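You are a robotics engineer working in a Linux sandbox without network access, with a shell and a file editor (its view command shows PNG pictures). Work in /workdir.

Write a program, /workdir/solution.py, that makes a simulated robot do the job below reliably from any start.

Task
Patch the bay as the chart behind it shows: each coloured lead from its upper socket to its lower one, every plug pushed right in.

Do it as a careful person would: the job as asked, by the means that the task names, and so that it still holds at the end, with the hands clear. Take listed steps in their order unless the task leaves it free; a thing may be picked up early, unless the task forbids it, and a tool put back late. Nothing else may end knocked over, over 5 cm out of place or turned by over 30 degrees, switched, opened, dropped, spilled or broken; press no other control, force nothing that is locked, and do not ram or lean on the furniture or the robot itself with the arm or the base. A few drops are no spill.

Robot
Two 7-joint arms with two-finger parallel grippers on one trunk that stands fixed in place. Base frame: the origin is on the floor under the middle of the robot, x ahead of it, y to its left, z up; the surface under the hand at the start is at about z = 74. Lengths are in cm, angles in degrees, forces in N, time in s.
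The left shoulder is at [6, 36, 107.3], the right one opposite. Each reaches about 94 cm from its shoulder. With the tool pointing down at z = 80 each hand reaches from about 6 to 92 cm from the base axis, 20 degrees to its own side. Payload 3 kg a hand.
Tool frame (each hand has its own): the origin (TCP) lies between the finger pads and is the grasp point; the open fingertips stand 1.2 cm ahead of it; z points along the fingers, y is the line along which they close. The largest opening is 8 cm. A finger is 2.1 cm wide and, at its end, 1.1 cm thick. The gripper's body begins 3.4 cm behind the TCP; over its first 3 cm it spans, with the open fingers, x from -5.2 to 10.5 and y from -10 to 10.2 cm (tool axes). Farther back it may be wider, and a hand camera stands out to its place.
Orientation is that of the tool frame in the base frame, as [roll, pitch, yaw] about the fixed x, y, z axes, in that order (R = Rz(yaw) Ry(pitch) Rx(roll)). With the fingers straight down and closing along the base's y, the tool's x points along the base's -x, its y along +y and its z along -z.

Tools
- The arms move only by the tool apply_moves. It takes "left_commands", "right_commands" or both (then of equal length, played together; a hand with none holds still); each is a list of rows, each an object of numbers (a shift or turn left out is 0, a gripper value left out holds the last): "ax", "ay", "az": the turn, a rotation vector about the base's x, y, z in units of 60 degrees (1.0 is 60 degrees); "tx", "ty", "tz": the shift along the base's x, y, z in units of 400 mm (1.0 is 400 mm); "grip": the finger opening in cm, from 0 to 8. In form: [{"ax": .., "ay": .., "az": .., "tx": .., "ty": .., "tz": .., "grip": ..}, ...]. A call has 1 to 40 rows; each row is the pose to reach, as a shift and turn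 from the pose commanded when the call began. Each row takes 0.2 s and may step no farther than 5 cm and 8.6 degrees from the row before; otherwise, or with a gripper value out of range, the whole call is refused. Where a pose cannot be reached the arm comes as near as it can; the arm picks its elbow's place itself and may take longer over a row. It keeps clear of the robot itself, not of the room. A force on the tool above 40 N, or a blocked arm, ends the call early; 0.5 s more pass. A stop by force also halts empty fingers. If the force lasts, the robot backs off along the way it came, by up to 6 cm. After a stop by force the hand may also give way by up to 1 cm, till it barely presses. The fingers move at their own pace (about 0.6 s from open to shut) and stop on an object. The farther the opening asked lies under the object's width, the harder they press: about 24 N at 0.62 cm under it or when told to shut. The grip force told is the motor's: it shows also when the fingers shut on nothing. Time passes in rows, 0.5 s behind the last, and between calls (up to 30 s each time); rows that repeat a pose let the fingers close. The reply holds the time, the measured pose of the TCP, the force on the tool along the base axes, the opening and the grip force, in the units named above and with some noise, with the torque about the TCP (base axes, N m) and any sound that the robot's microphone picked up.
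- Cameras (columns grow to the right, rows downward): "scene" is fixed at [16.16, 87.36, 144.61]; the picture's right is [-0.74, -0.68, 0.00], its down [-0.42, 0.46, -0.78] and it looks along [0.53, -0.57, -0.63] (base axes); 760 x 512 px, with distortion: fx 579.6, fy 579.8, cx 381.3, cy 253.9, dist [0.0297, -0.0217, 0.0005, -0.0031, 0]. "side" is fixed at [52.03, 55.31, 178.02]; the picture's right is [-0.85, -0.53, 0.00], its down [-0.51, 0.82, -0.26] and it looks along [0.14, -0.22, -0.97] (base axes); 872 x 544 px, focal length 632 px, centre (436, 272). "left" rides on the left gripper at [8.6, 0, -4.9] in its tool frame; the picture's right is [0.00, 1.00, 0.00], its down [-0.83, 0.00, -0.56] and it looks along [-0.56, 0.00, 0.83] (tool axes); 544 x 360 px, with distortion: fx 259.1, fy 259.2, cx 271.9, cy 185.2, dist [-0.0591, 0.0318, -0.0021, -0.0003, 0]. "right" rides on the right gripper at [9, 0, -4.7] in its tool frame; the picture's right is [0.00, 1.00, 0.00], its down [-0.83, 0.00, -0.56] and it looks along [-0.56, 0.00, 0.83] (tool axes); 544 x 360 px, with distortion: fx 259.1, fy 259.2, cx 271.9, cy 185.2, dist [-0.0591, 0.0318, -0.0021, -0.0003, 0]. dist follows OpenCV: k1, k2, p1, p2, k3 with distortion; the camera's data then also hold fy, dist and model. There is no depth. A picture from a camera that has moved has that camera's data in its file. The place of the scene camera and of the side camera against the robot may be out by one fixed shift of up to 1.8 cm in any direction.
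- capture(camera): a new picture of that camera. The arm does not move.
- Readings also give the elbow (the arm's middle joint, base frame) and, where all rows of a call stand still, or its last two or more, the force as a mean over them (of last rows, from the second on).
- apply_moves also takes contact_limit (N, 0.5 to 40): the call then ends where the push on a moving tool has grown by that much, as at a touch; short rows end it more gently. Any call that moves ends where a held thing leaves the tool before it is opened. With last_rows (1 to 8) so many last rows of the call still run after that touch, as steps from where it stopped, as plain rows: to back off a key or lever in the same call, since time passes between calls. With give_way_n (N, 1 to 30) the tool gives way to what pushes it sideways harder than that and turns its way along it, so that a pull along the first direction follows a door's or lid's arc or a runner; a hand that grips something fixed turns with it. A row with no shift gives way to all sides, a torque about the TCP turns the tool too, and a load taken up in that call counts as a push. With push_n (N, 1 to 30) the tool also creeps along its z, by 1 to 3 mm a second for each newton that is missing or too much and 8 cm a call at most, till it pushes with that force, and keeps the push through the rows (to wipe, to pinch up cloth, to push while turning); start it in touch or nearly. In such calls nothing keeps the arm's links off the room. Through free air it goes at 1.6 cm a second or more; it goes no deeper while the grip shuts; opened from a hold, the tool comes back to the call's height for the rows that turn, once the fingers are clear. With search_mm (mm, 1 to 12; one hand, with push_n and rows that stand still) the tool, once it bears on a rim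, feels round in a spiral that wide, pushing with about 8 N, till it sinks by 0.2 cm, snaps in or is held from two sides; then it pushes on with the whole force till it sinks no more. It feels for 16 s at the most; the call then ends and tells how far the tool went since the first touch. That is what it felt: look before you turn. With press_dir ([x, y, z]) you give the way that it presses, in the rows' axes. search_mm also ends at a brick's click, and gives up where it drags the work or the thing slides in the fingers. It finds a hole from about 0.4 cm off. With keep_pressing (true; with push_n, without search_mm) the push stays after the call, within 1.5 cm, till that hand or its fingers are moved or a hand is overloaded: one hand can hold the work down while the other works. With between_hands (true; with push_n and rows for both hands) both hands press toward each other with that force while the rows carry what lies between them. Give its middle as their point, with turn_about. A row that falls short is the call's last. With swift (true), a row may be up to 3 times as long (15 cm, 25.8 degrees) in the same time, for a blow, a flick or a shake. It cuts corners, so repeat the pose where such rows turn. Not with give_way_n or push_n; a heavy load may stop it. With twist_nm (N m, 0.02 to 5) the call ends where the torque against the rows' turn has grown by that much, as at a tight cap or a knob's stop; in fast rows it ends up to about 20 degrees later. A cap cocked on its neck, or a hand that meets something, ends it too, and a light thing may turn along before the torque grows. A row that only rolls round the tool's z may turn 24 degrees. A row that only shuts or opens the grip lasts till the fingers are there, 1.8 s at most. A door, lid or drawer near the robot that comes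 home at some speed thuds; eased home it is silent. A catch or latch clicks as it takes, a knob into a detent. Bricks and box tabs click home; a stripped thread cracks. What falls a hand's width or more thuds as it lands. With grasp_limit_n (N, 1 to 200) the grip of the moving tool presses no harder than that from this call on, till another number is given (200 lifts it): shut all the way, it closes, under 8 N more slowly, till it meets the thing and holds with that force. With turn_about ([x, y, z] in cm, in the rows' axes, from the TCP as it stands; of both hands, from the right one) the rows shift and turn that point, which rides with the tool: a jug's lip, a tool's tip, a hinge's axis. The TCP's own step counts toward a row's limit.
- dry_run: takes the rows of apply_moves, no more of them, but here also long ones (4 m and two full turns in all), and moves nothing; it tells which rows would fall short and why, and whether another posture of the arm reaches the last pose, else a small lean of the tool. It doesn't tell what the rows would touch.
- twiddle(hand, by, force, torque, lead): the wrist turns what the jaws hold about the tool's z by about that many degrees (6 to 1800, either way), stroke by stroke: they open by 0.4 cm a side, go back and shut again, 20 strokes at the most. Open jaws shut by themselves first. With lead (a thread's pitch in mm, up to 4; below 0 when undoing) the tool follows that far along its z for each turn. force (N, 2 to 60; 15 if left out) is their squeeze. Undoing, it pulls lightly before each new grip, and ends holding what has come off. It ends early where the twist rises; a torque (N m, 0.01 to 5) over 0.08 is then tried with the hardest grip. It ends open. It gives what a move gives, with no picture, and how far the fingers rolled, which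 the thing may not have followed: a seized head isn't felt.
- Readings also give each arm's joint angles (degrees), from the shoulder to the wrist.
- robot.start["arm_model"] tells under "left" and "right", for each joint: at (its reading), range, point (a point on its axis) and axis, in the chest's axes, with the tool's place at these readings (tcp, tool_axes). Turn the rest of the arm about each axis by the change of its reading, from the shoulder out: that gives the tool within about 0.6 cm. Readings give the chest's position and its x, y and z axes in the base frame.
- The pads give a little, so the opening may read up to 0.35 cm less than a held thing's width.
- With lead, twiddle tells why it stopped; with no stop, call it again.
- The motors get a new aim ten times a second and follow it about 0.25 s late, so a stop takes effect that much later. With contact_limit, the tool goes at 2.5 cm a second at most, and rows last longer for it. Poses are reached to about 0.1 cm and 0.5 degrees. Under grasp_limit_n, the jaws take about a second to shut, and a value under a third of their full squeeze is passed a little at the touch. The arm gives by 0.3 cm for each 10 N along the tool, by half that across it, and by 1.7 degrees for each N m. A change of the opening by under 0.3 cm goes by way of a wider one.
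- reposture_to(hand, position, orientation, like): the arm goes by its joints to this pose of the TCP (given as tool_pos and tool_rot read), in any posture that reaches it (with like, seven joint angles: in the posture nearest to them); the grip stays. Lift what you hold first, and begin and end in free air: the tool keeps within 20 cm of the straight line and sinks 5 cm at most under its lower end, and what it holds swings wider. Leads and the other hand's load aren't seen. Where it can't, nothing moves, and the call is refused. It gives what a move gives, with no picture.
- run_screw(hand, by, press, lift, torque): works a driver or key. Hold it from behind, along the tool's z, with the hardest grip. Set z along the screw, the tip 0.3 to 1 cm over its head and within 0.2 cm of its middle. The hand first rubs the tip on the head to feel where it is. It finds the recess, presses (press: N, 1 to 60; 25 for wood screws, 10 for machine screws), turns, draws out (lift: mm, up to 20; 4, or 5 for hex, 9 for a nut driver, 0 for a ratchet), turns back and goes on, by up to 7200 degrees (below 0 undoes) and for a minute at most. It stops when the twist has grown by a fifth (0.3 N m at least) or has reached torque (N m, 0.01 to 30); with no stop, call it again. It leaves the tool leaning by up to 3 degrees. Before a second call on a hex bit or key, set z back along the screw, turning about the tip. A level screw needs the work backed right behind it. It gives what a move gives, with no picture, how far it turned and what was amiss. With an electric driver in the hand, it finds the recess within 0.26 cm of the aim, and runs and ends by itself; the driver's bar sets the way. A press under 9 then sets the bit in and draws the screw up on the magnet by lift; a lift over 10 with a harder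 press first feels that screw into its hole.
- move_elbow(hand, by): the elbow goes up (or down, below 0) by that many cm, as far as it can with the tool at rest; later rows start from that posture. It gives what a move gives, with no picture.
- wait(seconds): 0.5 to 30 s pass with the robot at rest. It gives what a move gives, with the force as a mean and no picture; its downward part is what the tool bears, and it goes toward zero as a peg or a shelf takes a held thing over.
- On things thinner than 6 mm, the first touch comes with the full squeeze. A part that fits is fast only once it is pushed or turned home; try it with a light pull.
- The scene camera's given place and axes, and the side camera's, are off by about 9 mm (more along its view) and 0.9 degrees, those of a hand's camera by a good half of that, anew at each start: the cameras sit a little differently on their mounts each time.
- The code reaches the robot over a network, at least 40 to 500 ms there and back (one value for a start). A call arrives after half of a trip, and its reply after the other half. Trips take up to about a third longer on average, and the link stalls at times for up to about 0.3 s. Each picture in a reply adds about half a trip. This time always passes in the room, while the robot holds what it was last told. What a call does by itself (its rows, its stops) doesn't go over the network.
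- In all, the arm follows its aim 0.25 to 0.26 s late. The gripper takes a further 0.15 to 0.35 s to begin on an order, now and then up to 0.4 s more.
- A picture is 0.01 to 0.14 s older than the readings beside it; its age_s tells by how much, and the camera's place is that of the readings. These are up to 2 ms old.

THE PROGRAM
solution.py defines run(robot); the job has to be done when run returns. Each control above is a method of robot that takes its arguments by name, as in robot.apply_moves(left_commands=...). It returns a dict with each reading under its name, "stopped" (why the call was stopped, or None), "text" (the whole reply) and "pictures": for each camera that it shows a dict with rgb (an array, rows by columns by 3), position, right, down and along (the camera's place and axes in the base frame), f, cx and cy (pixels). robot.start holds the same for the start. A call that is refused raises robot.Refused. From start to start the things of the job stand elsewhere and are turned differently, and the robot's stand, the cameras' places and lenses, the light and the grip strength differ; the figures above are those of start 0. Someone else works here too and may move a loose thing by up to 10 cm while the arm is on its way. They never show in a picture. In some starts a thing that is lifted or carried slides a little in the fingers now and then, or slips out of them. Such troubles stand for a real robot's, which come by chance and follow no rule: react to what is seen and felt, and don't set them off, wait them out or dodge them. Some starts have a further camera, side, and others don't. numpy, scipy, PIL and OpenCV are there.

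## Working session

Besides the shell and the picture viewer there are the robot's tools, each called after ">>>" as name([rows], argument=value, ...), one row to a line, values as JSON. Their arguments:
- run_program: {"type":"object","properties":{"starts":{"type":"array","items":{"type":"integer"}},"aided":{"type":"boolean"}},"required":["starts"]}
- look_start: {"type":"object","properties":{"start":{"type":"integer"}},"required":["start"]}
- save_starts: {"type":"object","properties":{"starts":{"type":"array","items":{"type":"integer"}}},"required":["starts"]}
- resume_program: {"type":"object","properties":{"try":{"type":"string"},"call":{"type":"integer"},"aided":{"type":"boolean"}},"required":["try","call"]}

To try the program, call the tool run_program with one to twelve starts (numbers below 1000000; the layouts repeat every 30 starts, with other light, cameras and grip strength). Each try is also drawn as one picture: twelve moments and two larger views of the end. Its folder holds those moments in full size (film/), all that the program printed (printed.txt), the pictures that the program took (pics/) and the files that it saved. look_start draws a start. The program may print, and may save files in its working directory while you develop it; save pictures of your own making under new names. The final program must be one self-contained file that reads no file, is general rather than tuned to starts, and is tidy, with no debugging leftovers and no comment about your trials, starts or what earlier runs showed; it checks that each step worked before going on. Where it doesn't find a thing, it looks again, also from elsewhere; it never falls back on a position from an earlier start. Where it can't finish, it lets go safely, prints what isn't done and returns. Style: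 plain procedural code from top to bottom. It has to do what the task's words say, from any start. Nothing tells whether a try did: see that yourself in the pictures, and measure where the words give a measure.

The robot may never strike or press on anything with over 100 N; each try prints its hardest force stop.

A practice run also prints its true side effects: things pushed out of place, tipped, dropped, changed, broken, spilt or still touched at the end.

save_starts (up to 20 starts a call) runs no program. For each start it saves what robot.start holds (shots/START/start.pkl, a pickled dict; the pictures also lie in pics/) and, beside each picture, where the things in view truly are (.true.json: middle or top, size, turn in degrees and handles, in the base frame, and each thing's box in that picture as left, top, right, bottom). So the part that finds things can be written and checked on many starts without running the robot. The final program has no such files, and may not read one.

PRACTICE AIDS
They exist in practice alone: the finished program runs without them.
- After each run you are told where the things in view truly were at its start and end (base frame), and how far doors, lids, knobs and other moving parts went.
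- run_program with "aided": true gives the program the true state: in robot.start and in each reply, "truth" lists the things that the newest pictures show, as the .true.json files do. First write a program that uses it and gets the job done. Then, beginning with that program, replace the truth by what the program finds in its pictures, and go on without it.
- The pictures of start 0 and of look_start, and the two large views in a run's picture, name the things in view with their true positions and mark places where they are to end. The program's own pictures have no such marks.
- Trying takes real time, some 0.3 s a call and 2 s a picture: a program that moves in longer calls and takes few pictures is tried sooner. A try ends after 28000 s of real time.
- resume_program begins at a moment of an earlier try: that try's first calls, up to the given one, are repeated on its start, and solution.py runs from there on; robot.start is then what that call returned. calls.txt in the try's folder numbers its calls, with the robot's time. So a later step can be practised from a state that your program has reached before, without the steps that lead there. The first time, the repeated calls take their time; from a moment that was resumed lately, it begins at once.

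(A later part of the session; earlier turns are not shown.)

>>> run_program(starts=[0,3,12,14,19,21,23,26], aided=true)

```text
start 0: the program ran to its end; ended at 34 s after 26 calls; force stops 0; side effects: none; picture: runs/010_start0/film.png
truly, at the start (base frame, cm): red patch lead middle [72.9, 61.9, 74.3]; red plug middle [82.2, 64.5, 74.7], turned -87.0 degrees; red plug middle [82.4, 60.2, 74.7], turned -87.0 degrees; orange patch lead middle [68.1, 13.4, 74.3]; orange plug middle [77.3, 16.2, 74.7], turned -86.0 degrees; orange plug middle [77.6, 11.9, 74.7], turned -86.0 degrees; yellow patch lead middle [67.0, 39.7, 74.3]; yellow plug middle [76.5, 41.8, 74.7], turned -90.0 degrees; yellow plug middle [76.5, 37.5, 74.7], turned -90.0 degrees; green patch lead middle [67.0, 22.4, 74.3]; green plug middle [76.5, 24.6, 74.7], turned -90.0 degrees; green plug middle [76.5, 20.3, 74.7], turned -90.0 degrees; blue patch lead middle [63.3, 71.4, 74.3]; blue plug middle [72.9, 71.2, 74.7], turned -104.0 degrees; blue plug middle [71.9, 67.1, 74.7], turned -104.0 degrees; purple patch lead middle [66.2, 0.5, 74.3]
truly, at the end (base frame, cm): red patch lead middle [72.9, 61.9, 74.3]; red plug middle [82.2, 64.5, 74.7], turned -87.0 degrees; red plug middle [82.4, 60.2, 74.7], turned -87.0 degrees; orange patch lead middle [68.1, 13.4, 74.3]; orange plug middle [77.3, 16.2, 74.7], turned -86.0 degrees; orange plug middle [77.6, 11.9, 74.7], turned -86.0 degrees; yellow patch lead middle [67.0, 39.7, 74.3]; yellow plug middle [76.5, 41.8, 74.7], turned -90.0 degrees; yellow plug middle [76.5, 37.5, 74.7], turned -90.0 degrees; green patch lead middle [67.0, 22.4, 74.3]; green plug middle [76.5, 24.6, 74.7], turned -90.0 degrees; green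 plug middle [76.5, 20.3, 74.7], turned -90.0 degrees; blue patch lead middle [63.3, 71.4, 74.3]; blue plug middle [72.9, 71.2, 74.7], turned -104.0 degrees; blue plug middle [71.9, 67.1, 74.7], turned -104.0 degrees; purple patch lead middle [66.2, 0.5, 74.3]
go [ 35 -40 110] -> [35.05, -39.9, 109.9] [179.9, 0.1, -180.0] F [-0.2, -0.1, -0.3] M [-0.02, -0.02, 0.0] op 8.0 0.2 stop None [] 6.3s
go [ 52  40 104] -> [51.75, 40.06, 104.04] [-180.0, 0.0, 180.0] F [-0.5, -0.3, 0.1] M [-0.02, -0.02, -0.02] op 7.98 0.0 stop None [] 3.3s
go [63.58 36.   97.49] -> [63.92, 36.24, 97.35] [179.8, 14.8, 179.9] F [0.2, 0.3, 0.4] M [-0.01, 0.03, 0.02] op 7.98 0.0 stop None [] 3.4s
go [ 75.4   36.   100.11] -> [75.34, 35.91, 100.18] [-179.7, 48.3, -179.8] F [-0.4, 0.3, 0.0] M [0.0, -0.01, 0.0] op 7.98 0.0 stop None [] 2.7s
go [72.89 36.   88.4 ] -> [72.84, 35.69, 88.38] [179.9, 32.0, 179.8] F [-1.0, 0.0, 0.2] M [0.01, 0.0, 0.02] op 7.98 0.1 stop None [] 3.2s
go [73.34 44.26 88.67] -> [73.36, 44.48, 88.76] [179.9, 9.9, 142.2] F [0.2, 0.0, -0.2] M [0.02, 0.01, 0.03] op 7.98 0.1 stop None [] 2.5s
go [73.34 26.74 88.67] -> [73.21, 26.57, 88.52] [179.9, 10.0, -142.2] F [-0.7, 0.1, -0.8] M [-0.01, -0.02, -0.02] op 7.98 0.0 stop None [] 4.1s
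go [76.62 36.   89.68] -> [76.73, 35.94, 89.88] [-179.7, -10.0, -179.8] F [0.2, 0.2, -0.3] M [-0.01, 0.0, -0.03] op 7.98 0.1 stop None [] 4.4s
go [72.14 66.   90.24] -> [72.03, 66.26, 90.17] [-180.0, -22.1, 179.8] F [1.0, -0.1, -0.4] M [0.02, 0.01, 0.01] op 7.98 0.0 stop None [] 3.5s
go [65.62 54.   91.68] -> [65.68, 53.85, 91.73] [179.7, -10.1, -179.9] F [0.3, -0.2, 0.4] M [0.02, 0.0, -0.02] op 7.98 0.0 stop None [] 2.2s
go [72.14 42.   90.24] -> [72.13, 42.03, 90.08] [-179.9, -21.7, 179.9] F [0.3, 0.2, 0.4] M [0.03, -0.02, -0.04] op 7.98 0.1 stop None [] 1.7s
go [65.62 30.   91.68] -> [65.62, 30.15, 91.82] [-179.9, -10.1, -179.8] F [1.1, -0.3, -0.4] M [-0.03, 0.0, -0.01] op 7.98 0.1 stop None [] 1.8s
go [72.14 18.   90.24] -> [72.3, 17.96, 90.16] [-180.0, -21.8, -179.9] F [0.7, -0.9, 0.6] M [0.01, -0.01, 0.0] op 7.98 0.2 stop None [] 2.6s
go [65.62  6.   91.68] -> [65.46, 6.15, 91.7] [179.9, -10.1, 179.9] F [-0.1, -0.1, -0.9] M [-0.01, 0.0, 0.02] op 7.98 0.0 stop None [] 1.5s

start 3: the program ran to its end; ended at 37 s after 26 calls; force stops 0; side effects: none; picture: runs/010_start3/film.png
truly, at the start (base frame, cm): red patch lead middle [67.0, 56.9, 74.3]; red plug middle [76.5, 59.0, 74.7], turned -90.0 degrees; red plug middle [76.5, 54.7, 74.7], turned -90.0 degrees; orange patch lead middle [67.0, 13.9, 74.3]; orange plug middle [76.5, 16.0, 74.7], turned -90.0 degrees; orange plug middle [76.5, 11.7, 74.7], turned -90.0 degrees; yellow patch lead middle [66.3, 40.6, 74.3]; yellow plug middle [75.9, 41.7, 74.7], turned -96.0 degrees; yellow plug middle [75.5, 37.4, 74.7], turned -96.0 degrees; green patch lead middle [67.0, 22.4, 74.3]; green plug middle [76.5, 24.6, 74.7], turned -90.0 degrees; green plug middle [76.5, 20.3, 74.7],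 turned -90.0 degrees; blue patch lead middle [68.6, 62.9, 74.3]; blue plug middle [77.0, 67.7, 74.7], turned -73.0 degrees; blue plug middle [78.2, 63.6, 74.7], turned -73.0 degrees; purple patch lead middle [66.1, 5.2, 74.3]
truly, at the end (base frame, cm): red patch lead middle [67.0, 56.9, 74.3]; red plug middle [76.5, 59.0, 74.7], turned -90.0 degrees; red plug middle [76.5, 54.7, 74.7], turned -90.0 degrees; orange patch lead middle [67.0, 13.9, 74.3]; orange plug middle [76.5, 16.0, 74.7], turned -90.0 degrees; orange plug middle [76.5, 11.7, 74.7], turned -90.0 degrees; yellow patch lead middle [66.3, 40.6, 74.3]; yellow plug middle [75.9, 41.7, 74.7], turned -96.0 degrees; yellow plug middle [75.5, 37.4, 74.7], turned -96.0 degrees; green patch lead middle [67.0, 22.4, 74.3]; green plug middle [76.5, 24.6, 74.7], turned -90.0 degrees; green plug middle [76.5, 20.3, 74.7], turned -90.0 degrees; blue patch lead middle [68.6, 62.9, 74.3]; blue plug middle [77.0, 67.7, 74.7], turned -73.0 degrees; blue plug middle [78.2, 63.6, 74.7], turned -73.0 degrees; purple patch lead middle [66.1, 5.2, 74.3]
go [ 35 -40 110] -> [35.01, -40.02, 110.21] [180.0, 0.0, 180.0] F [0.3, 0.5, -0.2] M [0.01, 0.0, 0.0] op 8.01 0.0 stop None [] 4.1s
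go [ 52  40 104] -> [51.96, 40.14, 103.99] [-180.0, 0.0, -180.0] F [0.3, -0.5, -0.8] M [0.03, 0.02, 0.02] op 7.98 0.1 stop None [] 4.0s
go [63.58 36.   97.49] -> [63.59, 36.03, 97.67] [-179.9, 14.8, 179.8] F [0.5, 0.7, -0.1] M [-0.01, -0.03, -0.04] op 7.98 0.2 stop None [] 2.6s
go [ 75.4   36.   100.11] -> [75.41, 35.83, 99.88] [179.7, 48.1, -180.0] F [-0.2, -0.6, 0.7] M [0.01, -0.03, -0.02] op 7.98 0.0 stop None [] 2.7s
go [72.89 36.   88.4 ] -> [72.9, 35.99, 88.32] [-179.7, 32.2, -179.8] F [-0.6, 0.2, -1.0] M [-0.04, 0.0, -0.06] op 7.98 0.0 stop None [] 1.7s
go [73.34 44.26 88.67] -> [73.36, 44.31, 88.77] [-179.9, 9.8, 141.9] F [-0.3, -1.1, 0.8] M [0.04, -0.03, -0.03] op 7.98 0.0 stop None [] 3.3s
go [73.34 26.74 88.67] -> [73.34, 26.85, 88.81] [179.9, 10.1, -141.7] F [0.8, -0.1, -0.1] M [-0.02, -0.03, -0.03] op 7.98 0.1 stop None [] 4.0s
go [76.62 36.   89.68] -> [76.67, 35.96, 89.68] [180.0, -9.7, 179.7] F [0.1, 0.1, -0.2] M [-0.01, 0.0, -0.02] op 7.98 0.1 stop None [] 2.3s
go [72.14 66.   90.24] -> [72.09, 65.87, 90.16] [-179.9, -22.2, 179.9] F [0.1, 0.4, -0.3] M [0.01, -0.01, 0.0] op 7.98 0.0 stop None [] 3.3s
go [65.62 54.   91.68] -> [65.93, 53.83, 91.48] [-179.9, -10.2, -179.9] F [0.3, 0.0, -0.7] M [-0.03, -0.01, 0.01] op 7.98 0.0 stop None [] 3.7s
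go [72.14 42.   90.24] -> [72.0, 42.21, 90.3] [179.8, -21.9, -179.8] F [1.1, 0.2, -0.5] M [0.0, -0.01, 0.0] op 7.98 0.0 stop None [] 4.1s
go [65.62 30.   91.68] -> [65.45, 30.23, 91.86] [179.9, -10.1, -179.8] F [0.9, -0.5, 0.1] M [-0.01, 0.03, -0.04] op 7.98 0.0 stop None [] 2.9s
go [72.14 18.   90.24] -> [72.21, 17.87, 90.38] [-179.7, -21.9, 179.4] F [-1.4, -0.5, -0.3] M [0.02, 0.01, -0.01] op 7.98 0.0 stop None [] 2.2s
go [65.62  6.   91.68] -> [65.48, 5.7, 91.7] [-179.9, -10.0, -179.8] F [0.8, 0.1, 0.6] M [-0.03, -0.04, -0.01] op 7.98 0.1 stop None [] 2.4s

start 12: the program ran to its end; ended at 28 s after 26 calls; force stops 0; side effects: none; picture: runs/010_start12/film.png
truly, at the start (base frame, cm): red patch lead middle [67.0, 56.9, 74.5]; red plug middle [76.4, 59.0, 74.7], turned -90.0 degrees; red plug middle [76.5, 54.7, 74.7], turned -90.0 degrees; orange patch lead middle [69.6, 11.5, 74.5]; orange plug middle [78.9, 14.4, 74.7], turned -84.0 degrees; orange plug middle [79.2, 9.8, 74.7], turned -89.0 degrees; yellow patch lead middle [67.0, 39.7, 74.3]; yellow plug middle [76.5, 41.8, 74.7], turned -90.0 degrees; yellow plug middle [76.5, 37.5, 74.7], turned -90.0 degrees; green patch lead middle [65.9, 22.6, 74.3]; green plug middle [75.2, 25.3, 74.7], turned -87.0 degrees; green plug middle [75.4, 21.0, 74.7], turned -87.0 degrees; blue patch lead middle [67.7, 62.9, 74.5]; blue plug middle [74.0, 70.5, 74.7], turned -51.0 degrees; blue plug middle [76.3, 66.9, 74.7], turned -53.0 degrees; purple patch lead middle [75.7, 7.0, 74.3]
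truly, at the end (base frame, cm): red patch lead middle [67.0, 56.9, 74.5]; red plug middle [76.4, 59.0, 74.7], turned -90.0 degrees; red plug middle [76.5, 54.7, 74.7], turned -90.0 degrees; orange patch lead middle [69.6, 11.5, 74.5]; orange plug middle [78.9, 14.4, 74.7], turned -84.0 degrees; orange plug middle [79.2, 9.8, 74.7], turned -89.0 degrees; yellow patch lead middle [67.0, 39.7, 74.3]; yellow plug middle [76.5, 41.8, 74.7], turned -90.0 degrees; yellow plug middle [76.5, 37.5, 74.7], turned -90.0 degrees; green patch lead middle [65.9, 22.6, 74.3]; green plug middle [75.2, 25.3, 74.7], turned -87.0 degrees; green plug middle [75.4, 21.0, 74.7], turned -87.0 degrees; blue patch lead middle [67.7, 62.9, 74.5]; blue plug middle [74.0, 70.5, 74.7], turned -51.0 degrees; blue plug middle [76.3, 66.9, 74.7], turned -53.0 degrees; purple patch lead middle [75.7, 7.0, 74.3]
go [ 35 -40 110] -> [34.92, -39.8, 109.83] [179.7, 0.1, -179.9] F [-1.0, -0.1, -0.8] M [-0.03, -0.01, -0.04] op 8.0 0.1 stop None [] 3.2s
go [ 52  40 104] -> [52.13, 39.95, 104.04] [179.9, -0.1, 180.0] F [0.6, -0.2, 0.2] M [-0.01, -0.03, 0.0] op 8.03 0.1 stop None [] 1.4s
go [63.58 36.   97.49] -> [63.54, 36.16, 97.4] [180.0, 14.9, -179.8] F [-0.3, 0.5, 0.1] M [0.01, 0.02, 0.01] op 8.03 0.0 stop None [] 1.7s
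go [ 75.4   36.   100.11] -> [75.3, 35.93, 100.07] [-180.0, 48.1, 179.8] F [0.0, 0.6, -0.2] M [-0.03, -0.01, -0.03] op 8.03 0.0 stop None [] 1.4s
go [72.89 36.   88.4 ] -> [73.05, 35.84, 88.36] [-179.8, 32.1, 179.9] F [-0.1, 1.2, -0.6] M [0.02, 0.01, 0.02] op 8.03 0.0 stop None [] 1.6s
go [73.34 44.26 88.67] -> [73.16, 44.38, 88.78] [180.0, 9.9, 142.1] F [0.3, 0.5, 0.6] M [-0.01, -0.02, -0.02] op 8.03 0.0 stop None [] 2.0s
go [73.34 26.74 88.67] -> [73.31, 26.7, 88.71] [179.7, 10.2, -141.9] F [0.4, 0.1, -0.5] M [0.0, -0.02, 0.02] op 8.03 0.1 stop None [] 2.7s
go [76.62 36.   89.68] -> [76.62, 36.02, 89.72] [-179.9, -10.3, 179.9] F [-1.1, 0.0, 0.6] M [0.01, 0.02, -0.01] op 8.03 0.0 stop None [] 3.0s
go [72.14 66.   90.24] -> [72.25, 65.89, 90.16] [179.9, -21.6, 179.9] F [0.3, -0.6, 1.0] M [0.01, -0.01, -0.03] op 8.03 0.1 stop None [] 3.1s
go [65.62 54.   91.68] -> [65.53, 54.16, 91.71] [-179.7, -10.2, 179.8] F [0.0, -0.1, -0.3] M [-0.03, -0.01, 0.01] op 8.03 0.0 stop None [] 3.3s
go [72.14 42.   90.24] -> [72.1, 41.99, 90.12] [179.7, -22.0, -179.6] F [-0.2, 0.3, -0.4] M [-0.01, -0.03, -0.03] op 8.03 0.0 stop None [] 1.2s
go [65.62 30.   91.68] -> [65.79, 30.35, 91.69] [180.0, -10.1, 179.7] F [-0.3, 0.2, -1.2] M [-0.04, 0.03, -0.03] op 8.03 0.1 stop None [] 1.8s
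go [72.14 18.   90.24] -> [72.1, 17.82, 90.41] [-179.9, -21.7, 179.9] F [-0.2, 1.3, 0.3] M [-0.03, 0.0, 0.03] op 8.03 0.1 stop None [] 2.4s
go [65.62  6.   91.68] -> [65.55, 5.67, 91.61] [179.9, -10.2, -179.7] F [-0.4, -0.1, -0.5] M [-0.02, -0.05, 0.0] op 8.03 0.1 stop None [] 2.5s

start 14: the program ran to its end; ended at 34 s after 26 calls; force stops 0; side effects: none; picture: runs/010_start14/film.png
truly, at the start (base frame, cm): red patch lead middle [75.3, 63.7, 74.3]; red plug middle [84.7, 65.7, 74.7], turned -91.0 degrees; red plug middle [84.7, 61.4, 74.7], turned -91.0 degrees; orange patch lead middle [67.2, 12.8, 74.4]; orange plug middle [76.4, 16.3, 74.7], turned -79.0 degrees; orange plug middle [76.7, 11.9, 74.7], turned -84.0 degrees; yellow patch lead middle [67.0, 39.7, 74.3]; yellow plug middle [76.5, 41.8, 74.7], turned -90.0 degrees; yellow plug middle [76.5, 37.5, 74.7], turned -90.0 degrees; green patch lead middle [67.0, 22.4, 74.3]; green plug middle [76.5, 24.6, 74.7], turned -90.0 degrees; green plug middle [76.5, 20.3, 74.7], turned -90.0 degrees; blue patch lead middle [65.6, 70.0, 74.3]; blue plug middle [75.2, 71.3, 74.7], turned -95.0 degrees; blue plug middle [74.8, 67.0, 74.7], turned -95.0 degrees; purple patch lead middle [74.8, 10.1, 74.9]
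truly, at the end (base frame, cm): red patch lead middle [75.3, 63.7, 74.3]; red plug middle [84.7, 65.7, 74.7], turned -91.0 degrees; red plug middle [84.7, 61.4, 74.7], turned -91.0 degrees; orange patch lead middle [67.2, 12.8, 74.4]; orange plug middle [76.4, 16.3, 74.7], turned -79.0 degrees; orange plug middle [76.7, 11.9, 74.7], turned -84.0 degrees; yellow patch lead middle [67.0, 39.7, 74.3]; yellow plug middle [76.5, 41.8, 74.7], turned -90.0 degrees; yellow plug middle [76.5, 37.5, 74.7], turned -90.0 degrees; green patch lead middle [67.0, 22.4, 74.3]; green plug middle [76.5, 24.6, 74.7], turned -90.0 degrees; green plug middle [76.5, 20.3, 74.7], turned -90.0 degrees; blue patch lead middle [65.6, 70.0, 74.3]; blue plug middle [75.2, 71.3, 74.7], turned -95.0 degrees; blue plug middle [74.8, 67.0, 74.7], turned -95.0 degrees; purple patch lead middle [74.8, 10.1, 74.9]
go [ 35 -40 110] -> [35.02, -40.12, 109.97] [180.0, 0.0, 180.0] F [0.1, -0.3, 0.5] M [0.0, -0.02, 0.01] op 8.0 0.1 stop None [] 4.3s
go [ 52  40 104] -> [51.95, 39.79, 103.84] [179.9, -0.2, -179.9] F [0.0, 0.5, 0.2] M [-0.03, -0.01, -0.01] op 7.99 0.0 stop None [] 1.5s
go [63.58 36.   97.49] -> [63.52, 36.18, 97.72] [-179.8, 14.9, 179.7] F [-0.9, -0.8, 0.0] M [-0.01, 0.0, -0.02] op 7.99 0.0 stop None [] 2.5s
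go [ 75.4   36.   100.11] -> [75.49, 35.87, 99.94] [-179.7, 48.1, -179.4] F [-0.1, 0.8, -0.1] M [-0.03, -0.04, -0.02] op 7.99 0.3 stop None [] 2.4s
go [72.89 36.   88.4 ] -> [72.68, 36.09, 88.67] [179.7, 32.4, 179.8] F [0.3, -0.8, 0.1] M [0.02, 0.01, 0.04] op 7.99 0.0 stop None [] 1.5s
go [73.34 44.26 88.67] -> [73.56, 44.31, 88.48] [-179.6, 9.7, 142.0] F [-0.1, 0.4, -0.6] M [-0.01, 0.03, 0.0] op 7.99 0.1 stop None [] 2.1s
go [73.34 26.74 88.67] -> [73.39, 26.65, 88.75] [180.0, 10.3, -141.8] F [-0.2, 0.7, -0.1] M [0.01, 0.01, -0.03] op 7.99 0.1 stop None [] 3.2s
go [76.62 36.   89.68] -> [76.64, 36.0, 89.6] [-180.0, -10.2, 179.7] F [0.0, -0.2, -0.1] M [0.01, 0.01, 0.0] op 7.99 0.0 stop None [] 3.0s
go [72.14 66.   90.24] -> [72.22, 66.19, 90.29] [179.8, -21.9, -179.9] F [0.3, 0.0, 0.5] M [-0.02, -0.01, 0.01] op 7.99 0.0 stop None [] 4.0s
go [65.62 54.   91.68] -> [65.52, 53.93, 91.83] [-180.0, -10.0, -179.9] F [-0.2, -1.0, -0.1] M [0.04, -0.01, 0.02] op 7.99 0.0 stop None [] 2.8s
go [72.14 42.   90.24] -> [72.03, 42.06, 90.21] [180.0, -21.9, 179.9] F [0.2, 0.6, -0.4] M [-0.01, -0.01, 0.02] op 7.99 0.1 stop None [] 2.0s
go [65.62 30.   91.68] -> [65.58, 29.97, 91.72] [-180.0, -10.0, -179.8] F [0.4, -0.2, 0.6] M [0.0, 0.02, -0.03] op 7.99 0.0 stop None [] 3.3s
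go [72.14 18.   90.24] -> [72.35, 17.91, 89.95] [180.0, -22.3, -180.0] F [0.7, 0.3, -0.5] M [-0.01, -0.01, 0.0] op 7.99 0.0 stop None [] 2.2s
go [65.62  6.   91.68] -> [65.61, 5.98, 91.69] [-180.0, -10.2, 179.8] F [-0.5, 0.9, 0.3] M [0.02, -0.01, -0.01] op 7.99 0.1 stop None [] 2.7s

start 19: the program ran to its end; ended at 36 s after 26 calls; force stops 0; side effects: none; picture: runs/010_start19/film.png
truly, at the start (base frame, cm): red patch lead middle [73.9, 61.7, 74.3]; red plug middle [83.4, 63.6, 74.7], turned -112.0 degrees; red plug middle [81.9, 59.6, 74.7], turned -112.0 degrees; orange patch lead middle [69.3, 14.4, 74.3]; orange plug middle [79.0, 14.0, 74.7], turned -105.0 degrees; orange plug middle [77.9, 9.9, 74.7], turned -105.0 degrees; yellow patch lead middle [67.1, 39.7, 74.3]; yellow plug middle [76.5, 41.8, 74.7], turned -90.0 degrees; yellow plug middle [76.5, 37.5, 74.7], turned -90.0 degrees; green patch lead middle [65.8, 24.5, 74.3]; green plug middle [75.5, 25.5, 74.7], turned -97.0 degrees; green plug middle [74.9, 21.2, 74.7], turned -97.0 degrees; blue patch lead middle [64.7, 64.0, 74.3]; blue plug middle [73.6, 67.8, 74.7], turned -79.0 degrees; blue plug middle [74.4, 63.6, 74.7], turned -79.0 degrees; purple patch lead middle [66.5, 8.7, 74.3]
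truly, at the end (base frame, cm): red patch lead middle [73.9, 61.7, 74.3]; red plug middle [83.4, 63.6, 74.7], turned -112.0 degrees; red plug middle [81.9, 59.6, 74.7], turned -112.0 degrees; orange patch lead middle [69.3, 14.4, 74.3]; orange plug middle [79.0, 14.0, 74.7], turned -105.0 degrees; orange plug middle [77.9, 9.9, 74.7], turned -105.0 degrees; yellow patch lead middle [67.1, 39.7, 74.3]; yellow plug middle [76.5, 41.8, 74.7], turned -90.0 degrees; yellow plug middle [76.5, 37.5, 74.7], turned -90.0 degrees; green patch lead middle [65.8, 24.5, 74.3]; green plug middle [75.5, 25.5, 74.7], turned -97.0 degrees; green plug middle [74.9, 21.2, 74.7], turned -97.0 degrees; blue patch lead middle [64.7, 64.0, 74.3]; blue plug middle [73.6, 67.8, 74.7], turned -79.0 degrees; blue plug middle [74.4, 63.6, 74.7], turned -79.0 degrees; purple patch lead middle [66.5, 8.7, 74.3]
go [ 35 -40 110] -> [34.95, -39.99, 109.91] [179.8, 0.1, -179.9] F [0.2, -0.1, 0.1] M [-0.05, 0.0, -0.02] op 7.99 0.1 stop None [] 3.9s
go [ 52  40 104] -> [52.04, 39.85, 103.98] [179.9, -0.2, -180.0] F [0.0, 1.0, 0.0] M [-0.04, -0.01, -0.02] op 8.01 0.0 stop None [] 1.5s
go [63.58 36.   97.49] -> [63.43, 36.13, 97.42] [-179.9, 15.1, 179.8] F [0.7, 0.2, 0.0] M [0.02, 0.03, 0.02] op 8.01 0.0 stop None [] 2.8s
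go [ 75.4   36.   100.11] -> [75.55, 35.99, 100.09] [-179.7, 48.0, -179.5] F [0.7, 0.2, 0.6] M [0.0, 0.04, -0.02] op 8.01 0.2 stop None [] 2.0s
go [72.89 36.   88.4 ] -> [72.81, 36.08, 88.59] [-179.9, 32.2, 180.0] F [0.1, -0.3, -0.1] M [0.0, 0.0, -0.02] op 8.01 0.0 stop None [] 1.2s
go [73.34 44.26 88.67] -> [73.3, 44.29, 88.57] [-179.9, 9.9, 141.9] F [0.1, 0.9, 0.5] M [-0.05, 0.01, 0.0] op 8.01 0.0 stop None [] 2.3s
go [73.34 26.74 88.67] -> [73.38, 26.68, 88.66] [180.0, 9.9, -142.0] F [0.4, -0.9, 0.6] M [-0.01, 0.0, 0.01] op 8.01 0.2 stop None [] 3.0s
go [76.62 36.   89.68] -> [76.56, 36.04, 89.65] [179.9, -10.0, 179.9] F [-0.1, -0.3, -0.7] M [0.0, 0.01, 0.01] op 8.01 0.1 stop None [] 2.8s
go [72.14 66.   90.24] -> [72.2, 65.96, 90.32] [179.8, -21.7, -179.9] F [0.0, 0.0, 0.1] M [0.03, -0.02, -0.02] op 8.01 0.1 stop None [] 4.1s
go [65.62 54.   91.68] -> [65.6, 53.83, 91.74] [-179.9, -10.3, -179.9] F [-0.1, -0.5, 0.2] M [0.0, -0.01, 0.01] op 8.01 0.1 stop None [] 2.2s
go [72.14 42.   90.24] -> [72.2, 42.03, 90.13] [179.9, -21.7, -180.0] F [-0.9, -0.7, 0.8] M [0.03, 0.01, -0.03] op 8.01 0.0 stop None [] 2.4s
go [65.62 30.   91.68] -> [65.5, 30.19, 91.82] [-179.8, -10.1, -180.0] F [-0.1, 0.5, 0.7] M [-0.03, 0.04, -0.01] op 8.01 0.1 stop None [] 2.2s
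go [72.14 18.   90.24] -> [72.12, 17.91, 90.2] [179.8, -22.1, 180.0] F [-0.2, -0.6, 0.6] M [0.02, 0.0, 0.02] op 8.01 0.0 stop None [] 3.1s
go [65.62  6.   91.68] -> [65.72, 5.93, 91.66] [179.9, -10.1, 179.9] F [-0.5, -0.5, 0.1] M [-0.02, -0.03, 0.0] op 8.01 0.1 stop None [] 2.7s

start 21: the program ran to its end; ended at 42 s after 26 calls; force stops 0; side effects: none; picture: runs/010_start21/film.png
truly, at the start (base frame, cm): red patch lead middle [67.0, 56.9, 74.3]; red plug middle [76.5, 59.0, 74.7], turned -90.0 degrees; red plug middle [76.5, 54.7, 74.7], turned -90.0 degrees; orange patch lead middle [73.1, 19.7, 74.8]; orange plug middle [80.3, 14.6, 74.8], turned 65.0 degrees; orange plug middle [78.9, 12.3, 74.7], turned 29.0 degrees; yellow patch lead middle [67.0, 39.7, 74.3]; yellow plug middle [76.5, 41.8, 74.7], turned -90.0 degrees; yellow plug middle [76.5, 37.5, 74.7], turned -90.0 degrees; green patch lead middle [67.2, 21.3, 74.4]; green plug middle [76.5, 24.4, 74.7], turned -83.0 degrees; green plug middle [76.5, 21.2, 74.7], turned -78.0 degrees; blue patch lead middle [70.2, 63.4, 74.3]; blue plug middle [78.0, 69.2, 74.7], turned -66.0 degrees; blue plug middle [79.7, 65.3, 74.7], turned -66.0 degrees; purple patch lead middle [64.0, 7.2, 74.3]
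truly, at the end (base frame, cm): red patch lead middle [67.0, 56.9, 74.3]; red plug middle [76.5, 59.0, 74.7], turned -90.0 degrees; red plug middle [76.5, 54.7, 74.7], turned -90.0 degrees; orange patch lead middle [73.1, 19.7, 74.8]; orange plug middle [80.3, 14.6, 74.8], turned 65.0 degrees; orange plug middle [78.9, 12.3, 74.7], turned 29.0 degrees; yellow patch lead middle [67.0, 39.7, 74.3]; yellow plug middle [76.5, 41.8, 74.7], turned -90.0 degrees; yellow plug middle [76.5, 37.5, 74.7], turned -90.0 degrees; green patch lead middle [67.2, 21.3, 74.4]; green plug middle [76.5, 24.4, 74.7], turned -83.0 degrees; green plug middle [76.5, 21.2, 74.7], turned -78.0 degrees; blue patch lead middle [70.2, 63.4, 74.3]; blue plug middle [78.0, 69.2, 74.7], turned -66.0 degrees; blue plug middle [79.7, 65.3, 74.7], turned -66.0 degrees; purple patch lead middle [64.0, 7.2, 74.3]
go [ 35 -40 110] -> [35.1, -39.92, 110.08] [180.0, 0.0, -180.0] F [-0.3, 0.0, 0.7] M [0.02, -0.04, 0.0] op 7.98 0.0 stop None [] 7.2s
go [ 52  40 104] -> [52.07, 39.95, 103.98] [180.0, -0.2, -180.0] F [0.4, 0.0, -0.2] M [0.02, -0.04, -0.01] op 7.99 0.0 stop None [] 1.9s
go [63.58 36.   97.49] -> [63.54, 36.08, 97.46] [-179.9, 15.1, -179.8] F [-0.7, -0.4, 0.6] M [-0.02, 0.0, 0.02] op 7.99 0.1 stop None [] 3.7s
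go [ 75.4   36.   100.11] -> [75.33, 35.98, 100.11] [179.7, 48.2, 179.9] F [0.9, 0.1, -0.8] M [0.01, -0.01, 0.01] op 7.99 0.1 stop None [] 3.6s
go [72.89 36.   88.4 ] -> [72.89, 35.97, 88.5] [180.0, 31.9, 179.7] F [0.0, 0.5, 0.0] M [-0.02, 0.0, 0.0] op 7.99 0.0 stop None [] 4.2s
go [73.34 44.26 88.67] -> [73.34, 44.26, 88.6] [179.9, 10.0, 142.0] F [0.1, -0.7, -0.6] M [0.04, 0.02, -0.01] op 7.99 0.1 stop None [] 3.3s
go [73.34 26.74 88.67] -> [73.4, 26.67, 88.73] [-179.8, 9.9, -141.9] F [0.1, 0.5, 0.2] M [0.0, -0.01, 0.03] op 7.99 0.1 stop None [] 4.1s
go [76.62 36.   89.68] -> [76.65, 36.12, 89.68] [179.9, -10.2, 179.8] F [-0.9, 0.2, -0.1] M [-0.01, -0.02, 0.0] op 7.99 0.3 stop None [] 3.8s
go [72.14 66.   90.24] -> [72.02, 66.01, 90.33] [179.9, -21.6, -179.8] F [0.4, 0.3, -0.7] M [0.03, -0.01, 0.03] op 7.99 0.1 stop None [] 3.6s
go [65.62 54.   91.68] -> [65.65, 53.91, 91.6] [180.0, -10.3, -179.8] F [0.6, 0.8, 0.2] M [0.02, -0.01, 0.04] op 7.99 0.0 stop None [] 2.4s
go [72.14 42.   90.24] -> [72.09, 42.07, 90.15] [-179.9, -21.9, 179.8] F [-0.2, -0.6, -0.4] M [0.01, 0.01, -0.02] op 7.99 0.0 stop None [] 1.8s
go [65.62 30.   91.68] -> [65.74, 30.1, 91.72] [-180.0, -9.8, -179.9] F [0.3, -0.3, 0.1] M [-0.01, 0.01, -0.01] op 7.99 0.1 stop None [] 2.2s
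go [72.14 18.   90.24] -> [72.18, 17.91, 90.24] [179.9, -22.3, -180.0] F [-1.4, 0.2, -1.1] M [-0.01, 0.01, 0.03] op 7.99 0.0 stop None [] 2.0s
go [65.62  6.   91.68] -> [65.57, 5.83, 91.7] [-179.9, -10.0, 179.7] F [-0.4, -0.7, -0.6] M [0.0, 0.01, -0.01] op 7.99 0.1 stop None [] 2.7s

start 23: the program ran to its end; ended at 30 s after 26 calls; force stops 0; side effects: none; picture: runs/010_start23/film.png
truly, at the start (base frame, cm): red patch lead middle [67.0, 56.9, 74.3]; red plug middle [76.5, 59.0, 74.7], turned -90.0 degrees; red plug middle [76.5, 54.7, 74.7], turned -90.0 degrees; orange patch lead middle [67.0, 13.9, 74.3]; orange plug middle [76.5, 16.0, 74.7], turned -90.0 degrees; orange plug middle [76.5, 11.7, 74.7], turned -90.0 degrees; yellow patch lead middle [67.0, 39.7, 74.3]; yellow plug middle [76.5, 41.8, 74.7], turned -90.0 degrees; yellow plug middle [76.5, 37.5, 74.7], turned -90.0 degrees; green patch lead middle [67.0, 22.4, 74.3]; green plug middle [76.5, 24.6, 74.7], turned -90.0 degrees; green plug middle [76.5, 20.3, 74.7], turned -90.0 degrees; blue patch lead middle [70.3, 69.7, 74.3]; blue plug middle [79.1, 65.7, 74.7], turned -127.0 degrees; blue plug middle [76.5, 62.2, 74.7], turned -127.0 degrees; purple patch lead middle [66.7, -0.3, 74.3]
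truly, at the end (base frame, cm): red patch lead middle [67.0, 56.9, 74.3]; red plug middle [76.5, 59.0, 74.7], turned -90.0 degrees; red plug middle [76.5, 54.7, 74.7], turned -90.0 degrees; orange patch lead middle [67.0, 13.9, 74.3]; orange plug middle [76.5, 16.0, 74.7], turned -90.0 degrees; orange plug middle [76.5, 11.7, 74.7], turned -90.0 degrees; yellow patch lead middle [67.0, 39.7, 74.3]; yellow plug middle [76.5, 41.8, 74.7], turned -90.0 degrees; yellow plug middle [76.5, 37.5, 74.7], turned -90.0 degrees; green patch lead middle [67.0, 22.4, 74.3]; green plug middle [76.5, 24.6, 74.7], turned -90.0 degrees; green plug middle [76.5, 20.3, 74.7], turned -90.0 degrees; blue patch lead middle [70.3, 69.7, 74.3]; blue plug middle [79.1, 65.7, 74.7], turned -127.0 degrees; blue plug middle [76.5, 62.2, 74.7], turned -127.0 degrees; purple patch lead middle [66.7, -0.3, 74.3]
go [ 35 -40 110] -> [35.16, -39.99, 110.13] [180.0, 0.0, 180.0] F [0.3, -1.1, -0.1] M [-0.04, -0.01, -0.01] op 7.97 0.1 stop None [] 5.9s
go [ 52  40 104] -> [52.01, 39.98, 104.06] [179.9, -0.1, -179.9] F [0.2, -0.1, -0.5] M [-0.04, -0.03, 0.03] op 8.01 0.1 stop None [] 2.0s
go [63.58 36.   97.49] -> [63.63, 36.01, 97.4] [-180.0, 15.3, -179.9] F [0.8, 0.0, 0.8] M [0.0, 0.0, -0.02] op 8.01 0.1 stop None [] 3.6s
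go [ 75.4   36.   100.11] -> [75.32, 36.03, 100.09] [-179.9, 47.6, 179.9] F [-0.3, -1.4, 0.1] M [0.01, -0.03, 0.02] op 8.01 0.1 stop None [] 2.5s
go [72.89 36.   88.4 ] -> [72.9, 36.03, 88.45] [179.9, 32.4, 179.8] F [0.2, -0.2, 0.0] M [-0.02, -0.02, -0.02] op 8.01 0.1 stop None [] 3.5s
go [73.34 44.26 88.67] -> [73.36, 44.28, 88.65] [180.0, 9.6, 142.1] F [-0.1, 1.6, -0.6] M [0.0, 0.0, 0.0] op 8.01 0.0 stop None [] 2.7s
go [73.34 26.74 88.67] -> [73.27, 26.72, 88.59] [-179.8, 10.2, -142.1] F [0.2, 0.5, 0.1] M [0.04, 0.01, 0.03] op 8.01 0.1 stop None [] 4.1s
go [76.62 36.   89.68] -> [76.58, 35.98, 89.73] [179.8, -9.8, -179.9] F [-0.2, 0.6, 0.0] M [-0.05, -0.01, 0.0] op 8.01 0.0 stop None [] 3.4s
go [72.14 66.   90.24] -> [72.17, 66.08, 90.23] [-180.0, -22.1, 179.9] F [-0.1, 1.1, -0.6] M [0.0, -0.03, 0.01] op 8.01 0.0 stop None [] 3.1s
go [65.62 54.   91.68] -> [65.66, 53.86, 91.65] [180.0, -10.2, 180.0] F [-0.2, 1.5, 0.3] M [0.01, -0.01, 0.0] op 8.01 0.2 stop None [] 2.5s
go [72.14 42.   90.24] -> [72.17, 42.02, 90.33] [180.0, -21.8, -179.8] F [-0.2, 0.1, 0.7] M [0.0, 0.02, 0.03] op 8.01 0.0 stop None [] 2.1s
go [65.62 30.   91.68] -> [65.62, 30.02, 91.74] [-179.9, -10.0, -180.0] F [-0.1, -0.3, 0.1] M [0.01, 0.0, 0.03] op 8.01 0.0 stop None [] 1.9s
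go [72.14 18.   90.24] -> [72.03, 17.95, 90.23] [179.6, -22.2, 179.9] F [-0.6, -0.8, -0.3] M [-0.01, -0.02, -0.02] op 8.01 0.0 stop None [] 2.0s
go [65.62  6.   91.68] -> [65.74, 6.09, 91.63] [-179.8, -10.0, -179.9] F [0.7, 0.2, 0.9] M [-0.02, -0.01, 0.03] op 8.01 0.1 stop None [] 1.7s

start 26: the program ran to its end; ended at 33 s after 26 calls; force stops 0; side effects: none; picture: runs/010_start26/film.png
truly, at the start (base frame, cm): red patch lead middle [67.1, 56.8, 74.3]; red plug middle [76.5, 59.0, 74.7], turned -90.0 degrees; red plug middle [76.5, 54.7, 74.7], turned -90.0 degrees; orange patch lead middle [67.0, 13.9, 74.3]; orange plug middle [76.5, 16.0, 74.7], turned -90.0 degrees; orange plug middle [76.5, 11.7, 74.7], turned -90.0 degrees; yellow patch lead middle [67.1, 39.7, 74.3]; yellow plug middle [76.5, 41.8, 74.7], turned -90.0 degrees; yellow plug middle [76.5, 37.5, 74.7], turned -90.0 degrees; green patch lead middle [67.1, 22.4, 74.3]; green plug middle [76.5, 24.6, 74.7], turned -90.0 degrees; green plug middle [76.5, 20.3, 74.7], turned -90.0 degrees; blue patch lead middle [60.7, 71.7, 74.3]; blue plug middle [70.0, 69.0, 74.7], turned -119.0 degrees; blue plug middle [67.9, 65.3, 74.7], turned -119.0 degrees; purple patch lead middle [62.1, 0.8, 74.3]
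truly, at the end (base frame, cm): red patch lead middle [67.1, 56.8, 74.3]; red plug middle [76.5, 59.0, 74.7], turned -90.0 degrees; red plug middle [76.5, 54.7, 74.7], turned -90.0 degrees; orange patch lead middle [67.0, 13.9, 74.3]; orange plug middle [76.5, 16.0, 74.7], turned -90.0 degrees; orange plug middle [76.5, 11.7, 74.7], turned -90.0 degrees; yellow patch lead middle [67.1, 39.7, 74.3]; yellow plug middle [76.5, 41.8, 74.7], turned -90.0 degrees; yellow plug middle [76.5, 37.5, 74.7], turned -90.0 degrees; green patch lead middle [67.1, 22.4, 74.3]; green plug middle [76.5, 24.6, 74.7], turned -90.0 degrees; green plug middle [76.5, 20.3, 74.7], turned -90.0 degrees; blue patch lead middle [60.7, 71.7, 74.3]; blue plug middle [70.0, 69.0, 74.7], turned -119.0 degrees; blue plug middle [67.9, 65.3, 74.7], turned -119.0 degrees; purple patch lead middle [62.1, 0.8, 74.3]
go [ 35 -40 110] -> [35.2, -40.16, 110.08] [180.0, 0.0, -180.0] F [-1.0, -0.1, 0.0] M [-0.01, -0.02, -0.01] op 8.01 0.0 stop None [] 7.0s
go [ 52  40 104] -> [51.6, 39.85, 103.88] [179.9, -0.1, 180.0] F [-0.2, 0.5, -0.4] M [0.01, 0.03, -0.01] op 8.02 0.0 stop None [] 4.4s
go [63.58 36.   97.49] -> [63.87, 36.23, 97.59] [179.9, 15.0, 179.8] F [0.0, -0.1, 0.2] M [-0.03, -0.01, 0.0] op 8.02 0.0 stop None [] 3.6s
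go [ 75.4   36.   100.11] -> [75.5, 36.05, 100.19] [-179.4, 47.9, -179.8] F [-0.2, -0.7, -0.6] M [-0.01, -0.01, 0.0] op 8.02 0.1 stop None [] 3.4s
go [72.89 36.   88.4 ] -> [72.95, 35.86, 88.27] [179.6, 32.3, 179.9] F [0.5, -0.2, 1.1] M [0.04, 0.02, 0.01] op 8.02 0.0 stop None [] 3.0s
go [73.34 44.26 88.67] -> [73.3, 44.25, 88.98] [-179.8, 9.8, 141.9] F [-1.2, 0.2, 0.5] M [-0.01, -0.03, -0.01] op 8.02 0.1 stop None [] 3.1s
go [73.34 26.74 88.67] -> [73.36, 26.83, 88.37] [179.8, 10.1, -141.7] F [0.4, 0.6, -0.5] M [0.02, -0.02, 0.03] op 8.02 0.1 stop None [] 3.9s
go [76.62 36.   89.68] -> [76.41, 36.08, 89.79] [180.0, -10.0, 179.8] F [-0.6, 0.1, 1.2] M [0.01, -0.04, -0.01] op 8.02 0.1 stop None [] 3.7s
go [72.14 66.   90.24] -> [72.52, 65.76, 89.94] [-179.9, -21.9, -179.9] F [0.0, -0.3, -0.1] M [0.0, 0.01, 0.02] op 8.02 0.0 stop None [] 3.0s
go [65.62 54.   91.68] -> [65.39, 54.02, 91.91] [179.9, -10.4, -179.9] F [0.1, -0.7, 0.8] M [-0.03, -0.01, 0.02] op 8.02 0.1 stop None [] 2.2s
go [72.14 42.   90.24] -> [72.22, 42.2, 90.34] [-180.0, -21.6, 179.9] F [-0.7, 0.3, 0.0] M [0.0, 0.01, 0.0] op 8.02 0.1 stop None [] 1.6s
go [65.62 30.   91.68] -> [65.45, 29.82, 91.9] [180.0, -9.9, 180.0] F [0.4, 0.2, -0.3] M [0.01, 0.0, -0.01] op 8.02 0.1 stop None [] 1.7s
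go [72.14 18.   90.24] -> [72.13, 18.14, 89.92] [-180.0, -22.2, -179.9] F [-0.9, -0.1, -0.3] M [-0.01, -0.02, 0.0] op 8.02 0.0 stop None [] 2.0s
go [65.62  6.   91.68] -> [65.7, 6.15, 91.73] [-180.0, -10.0, -180.0] F [0.3, 0.2, 0.0] M [0.0, 0.03, -0.04] op 8.02 0.1 stop None [] 2.5s
```

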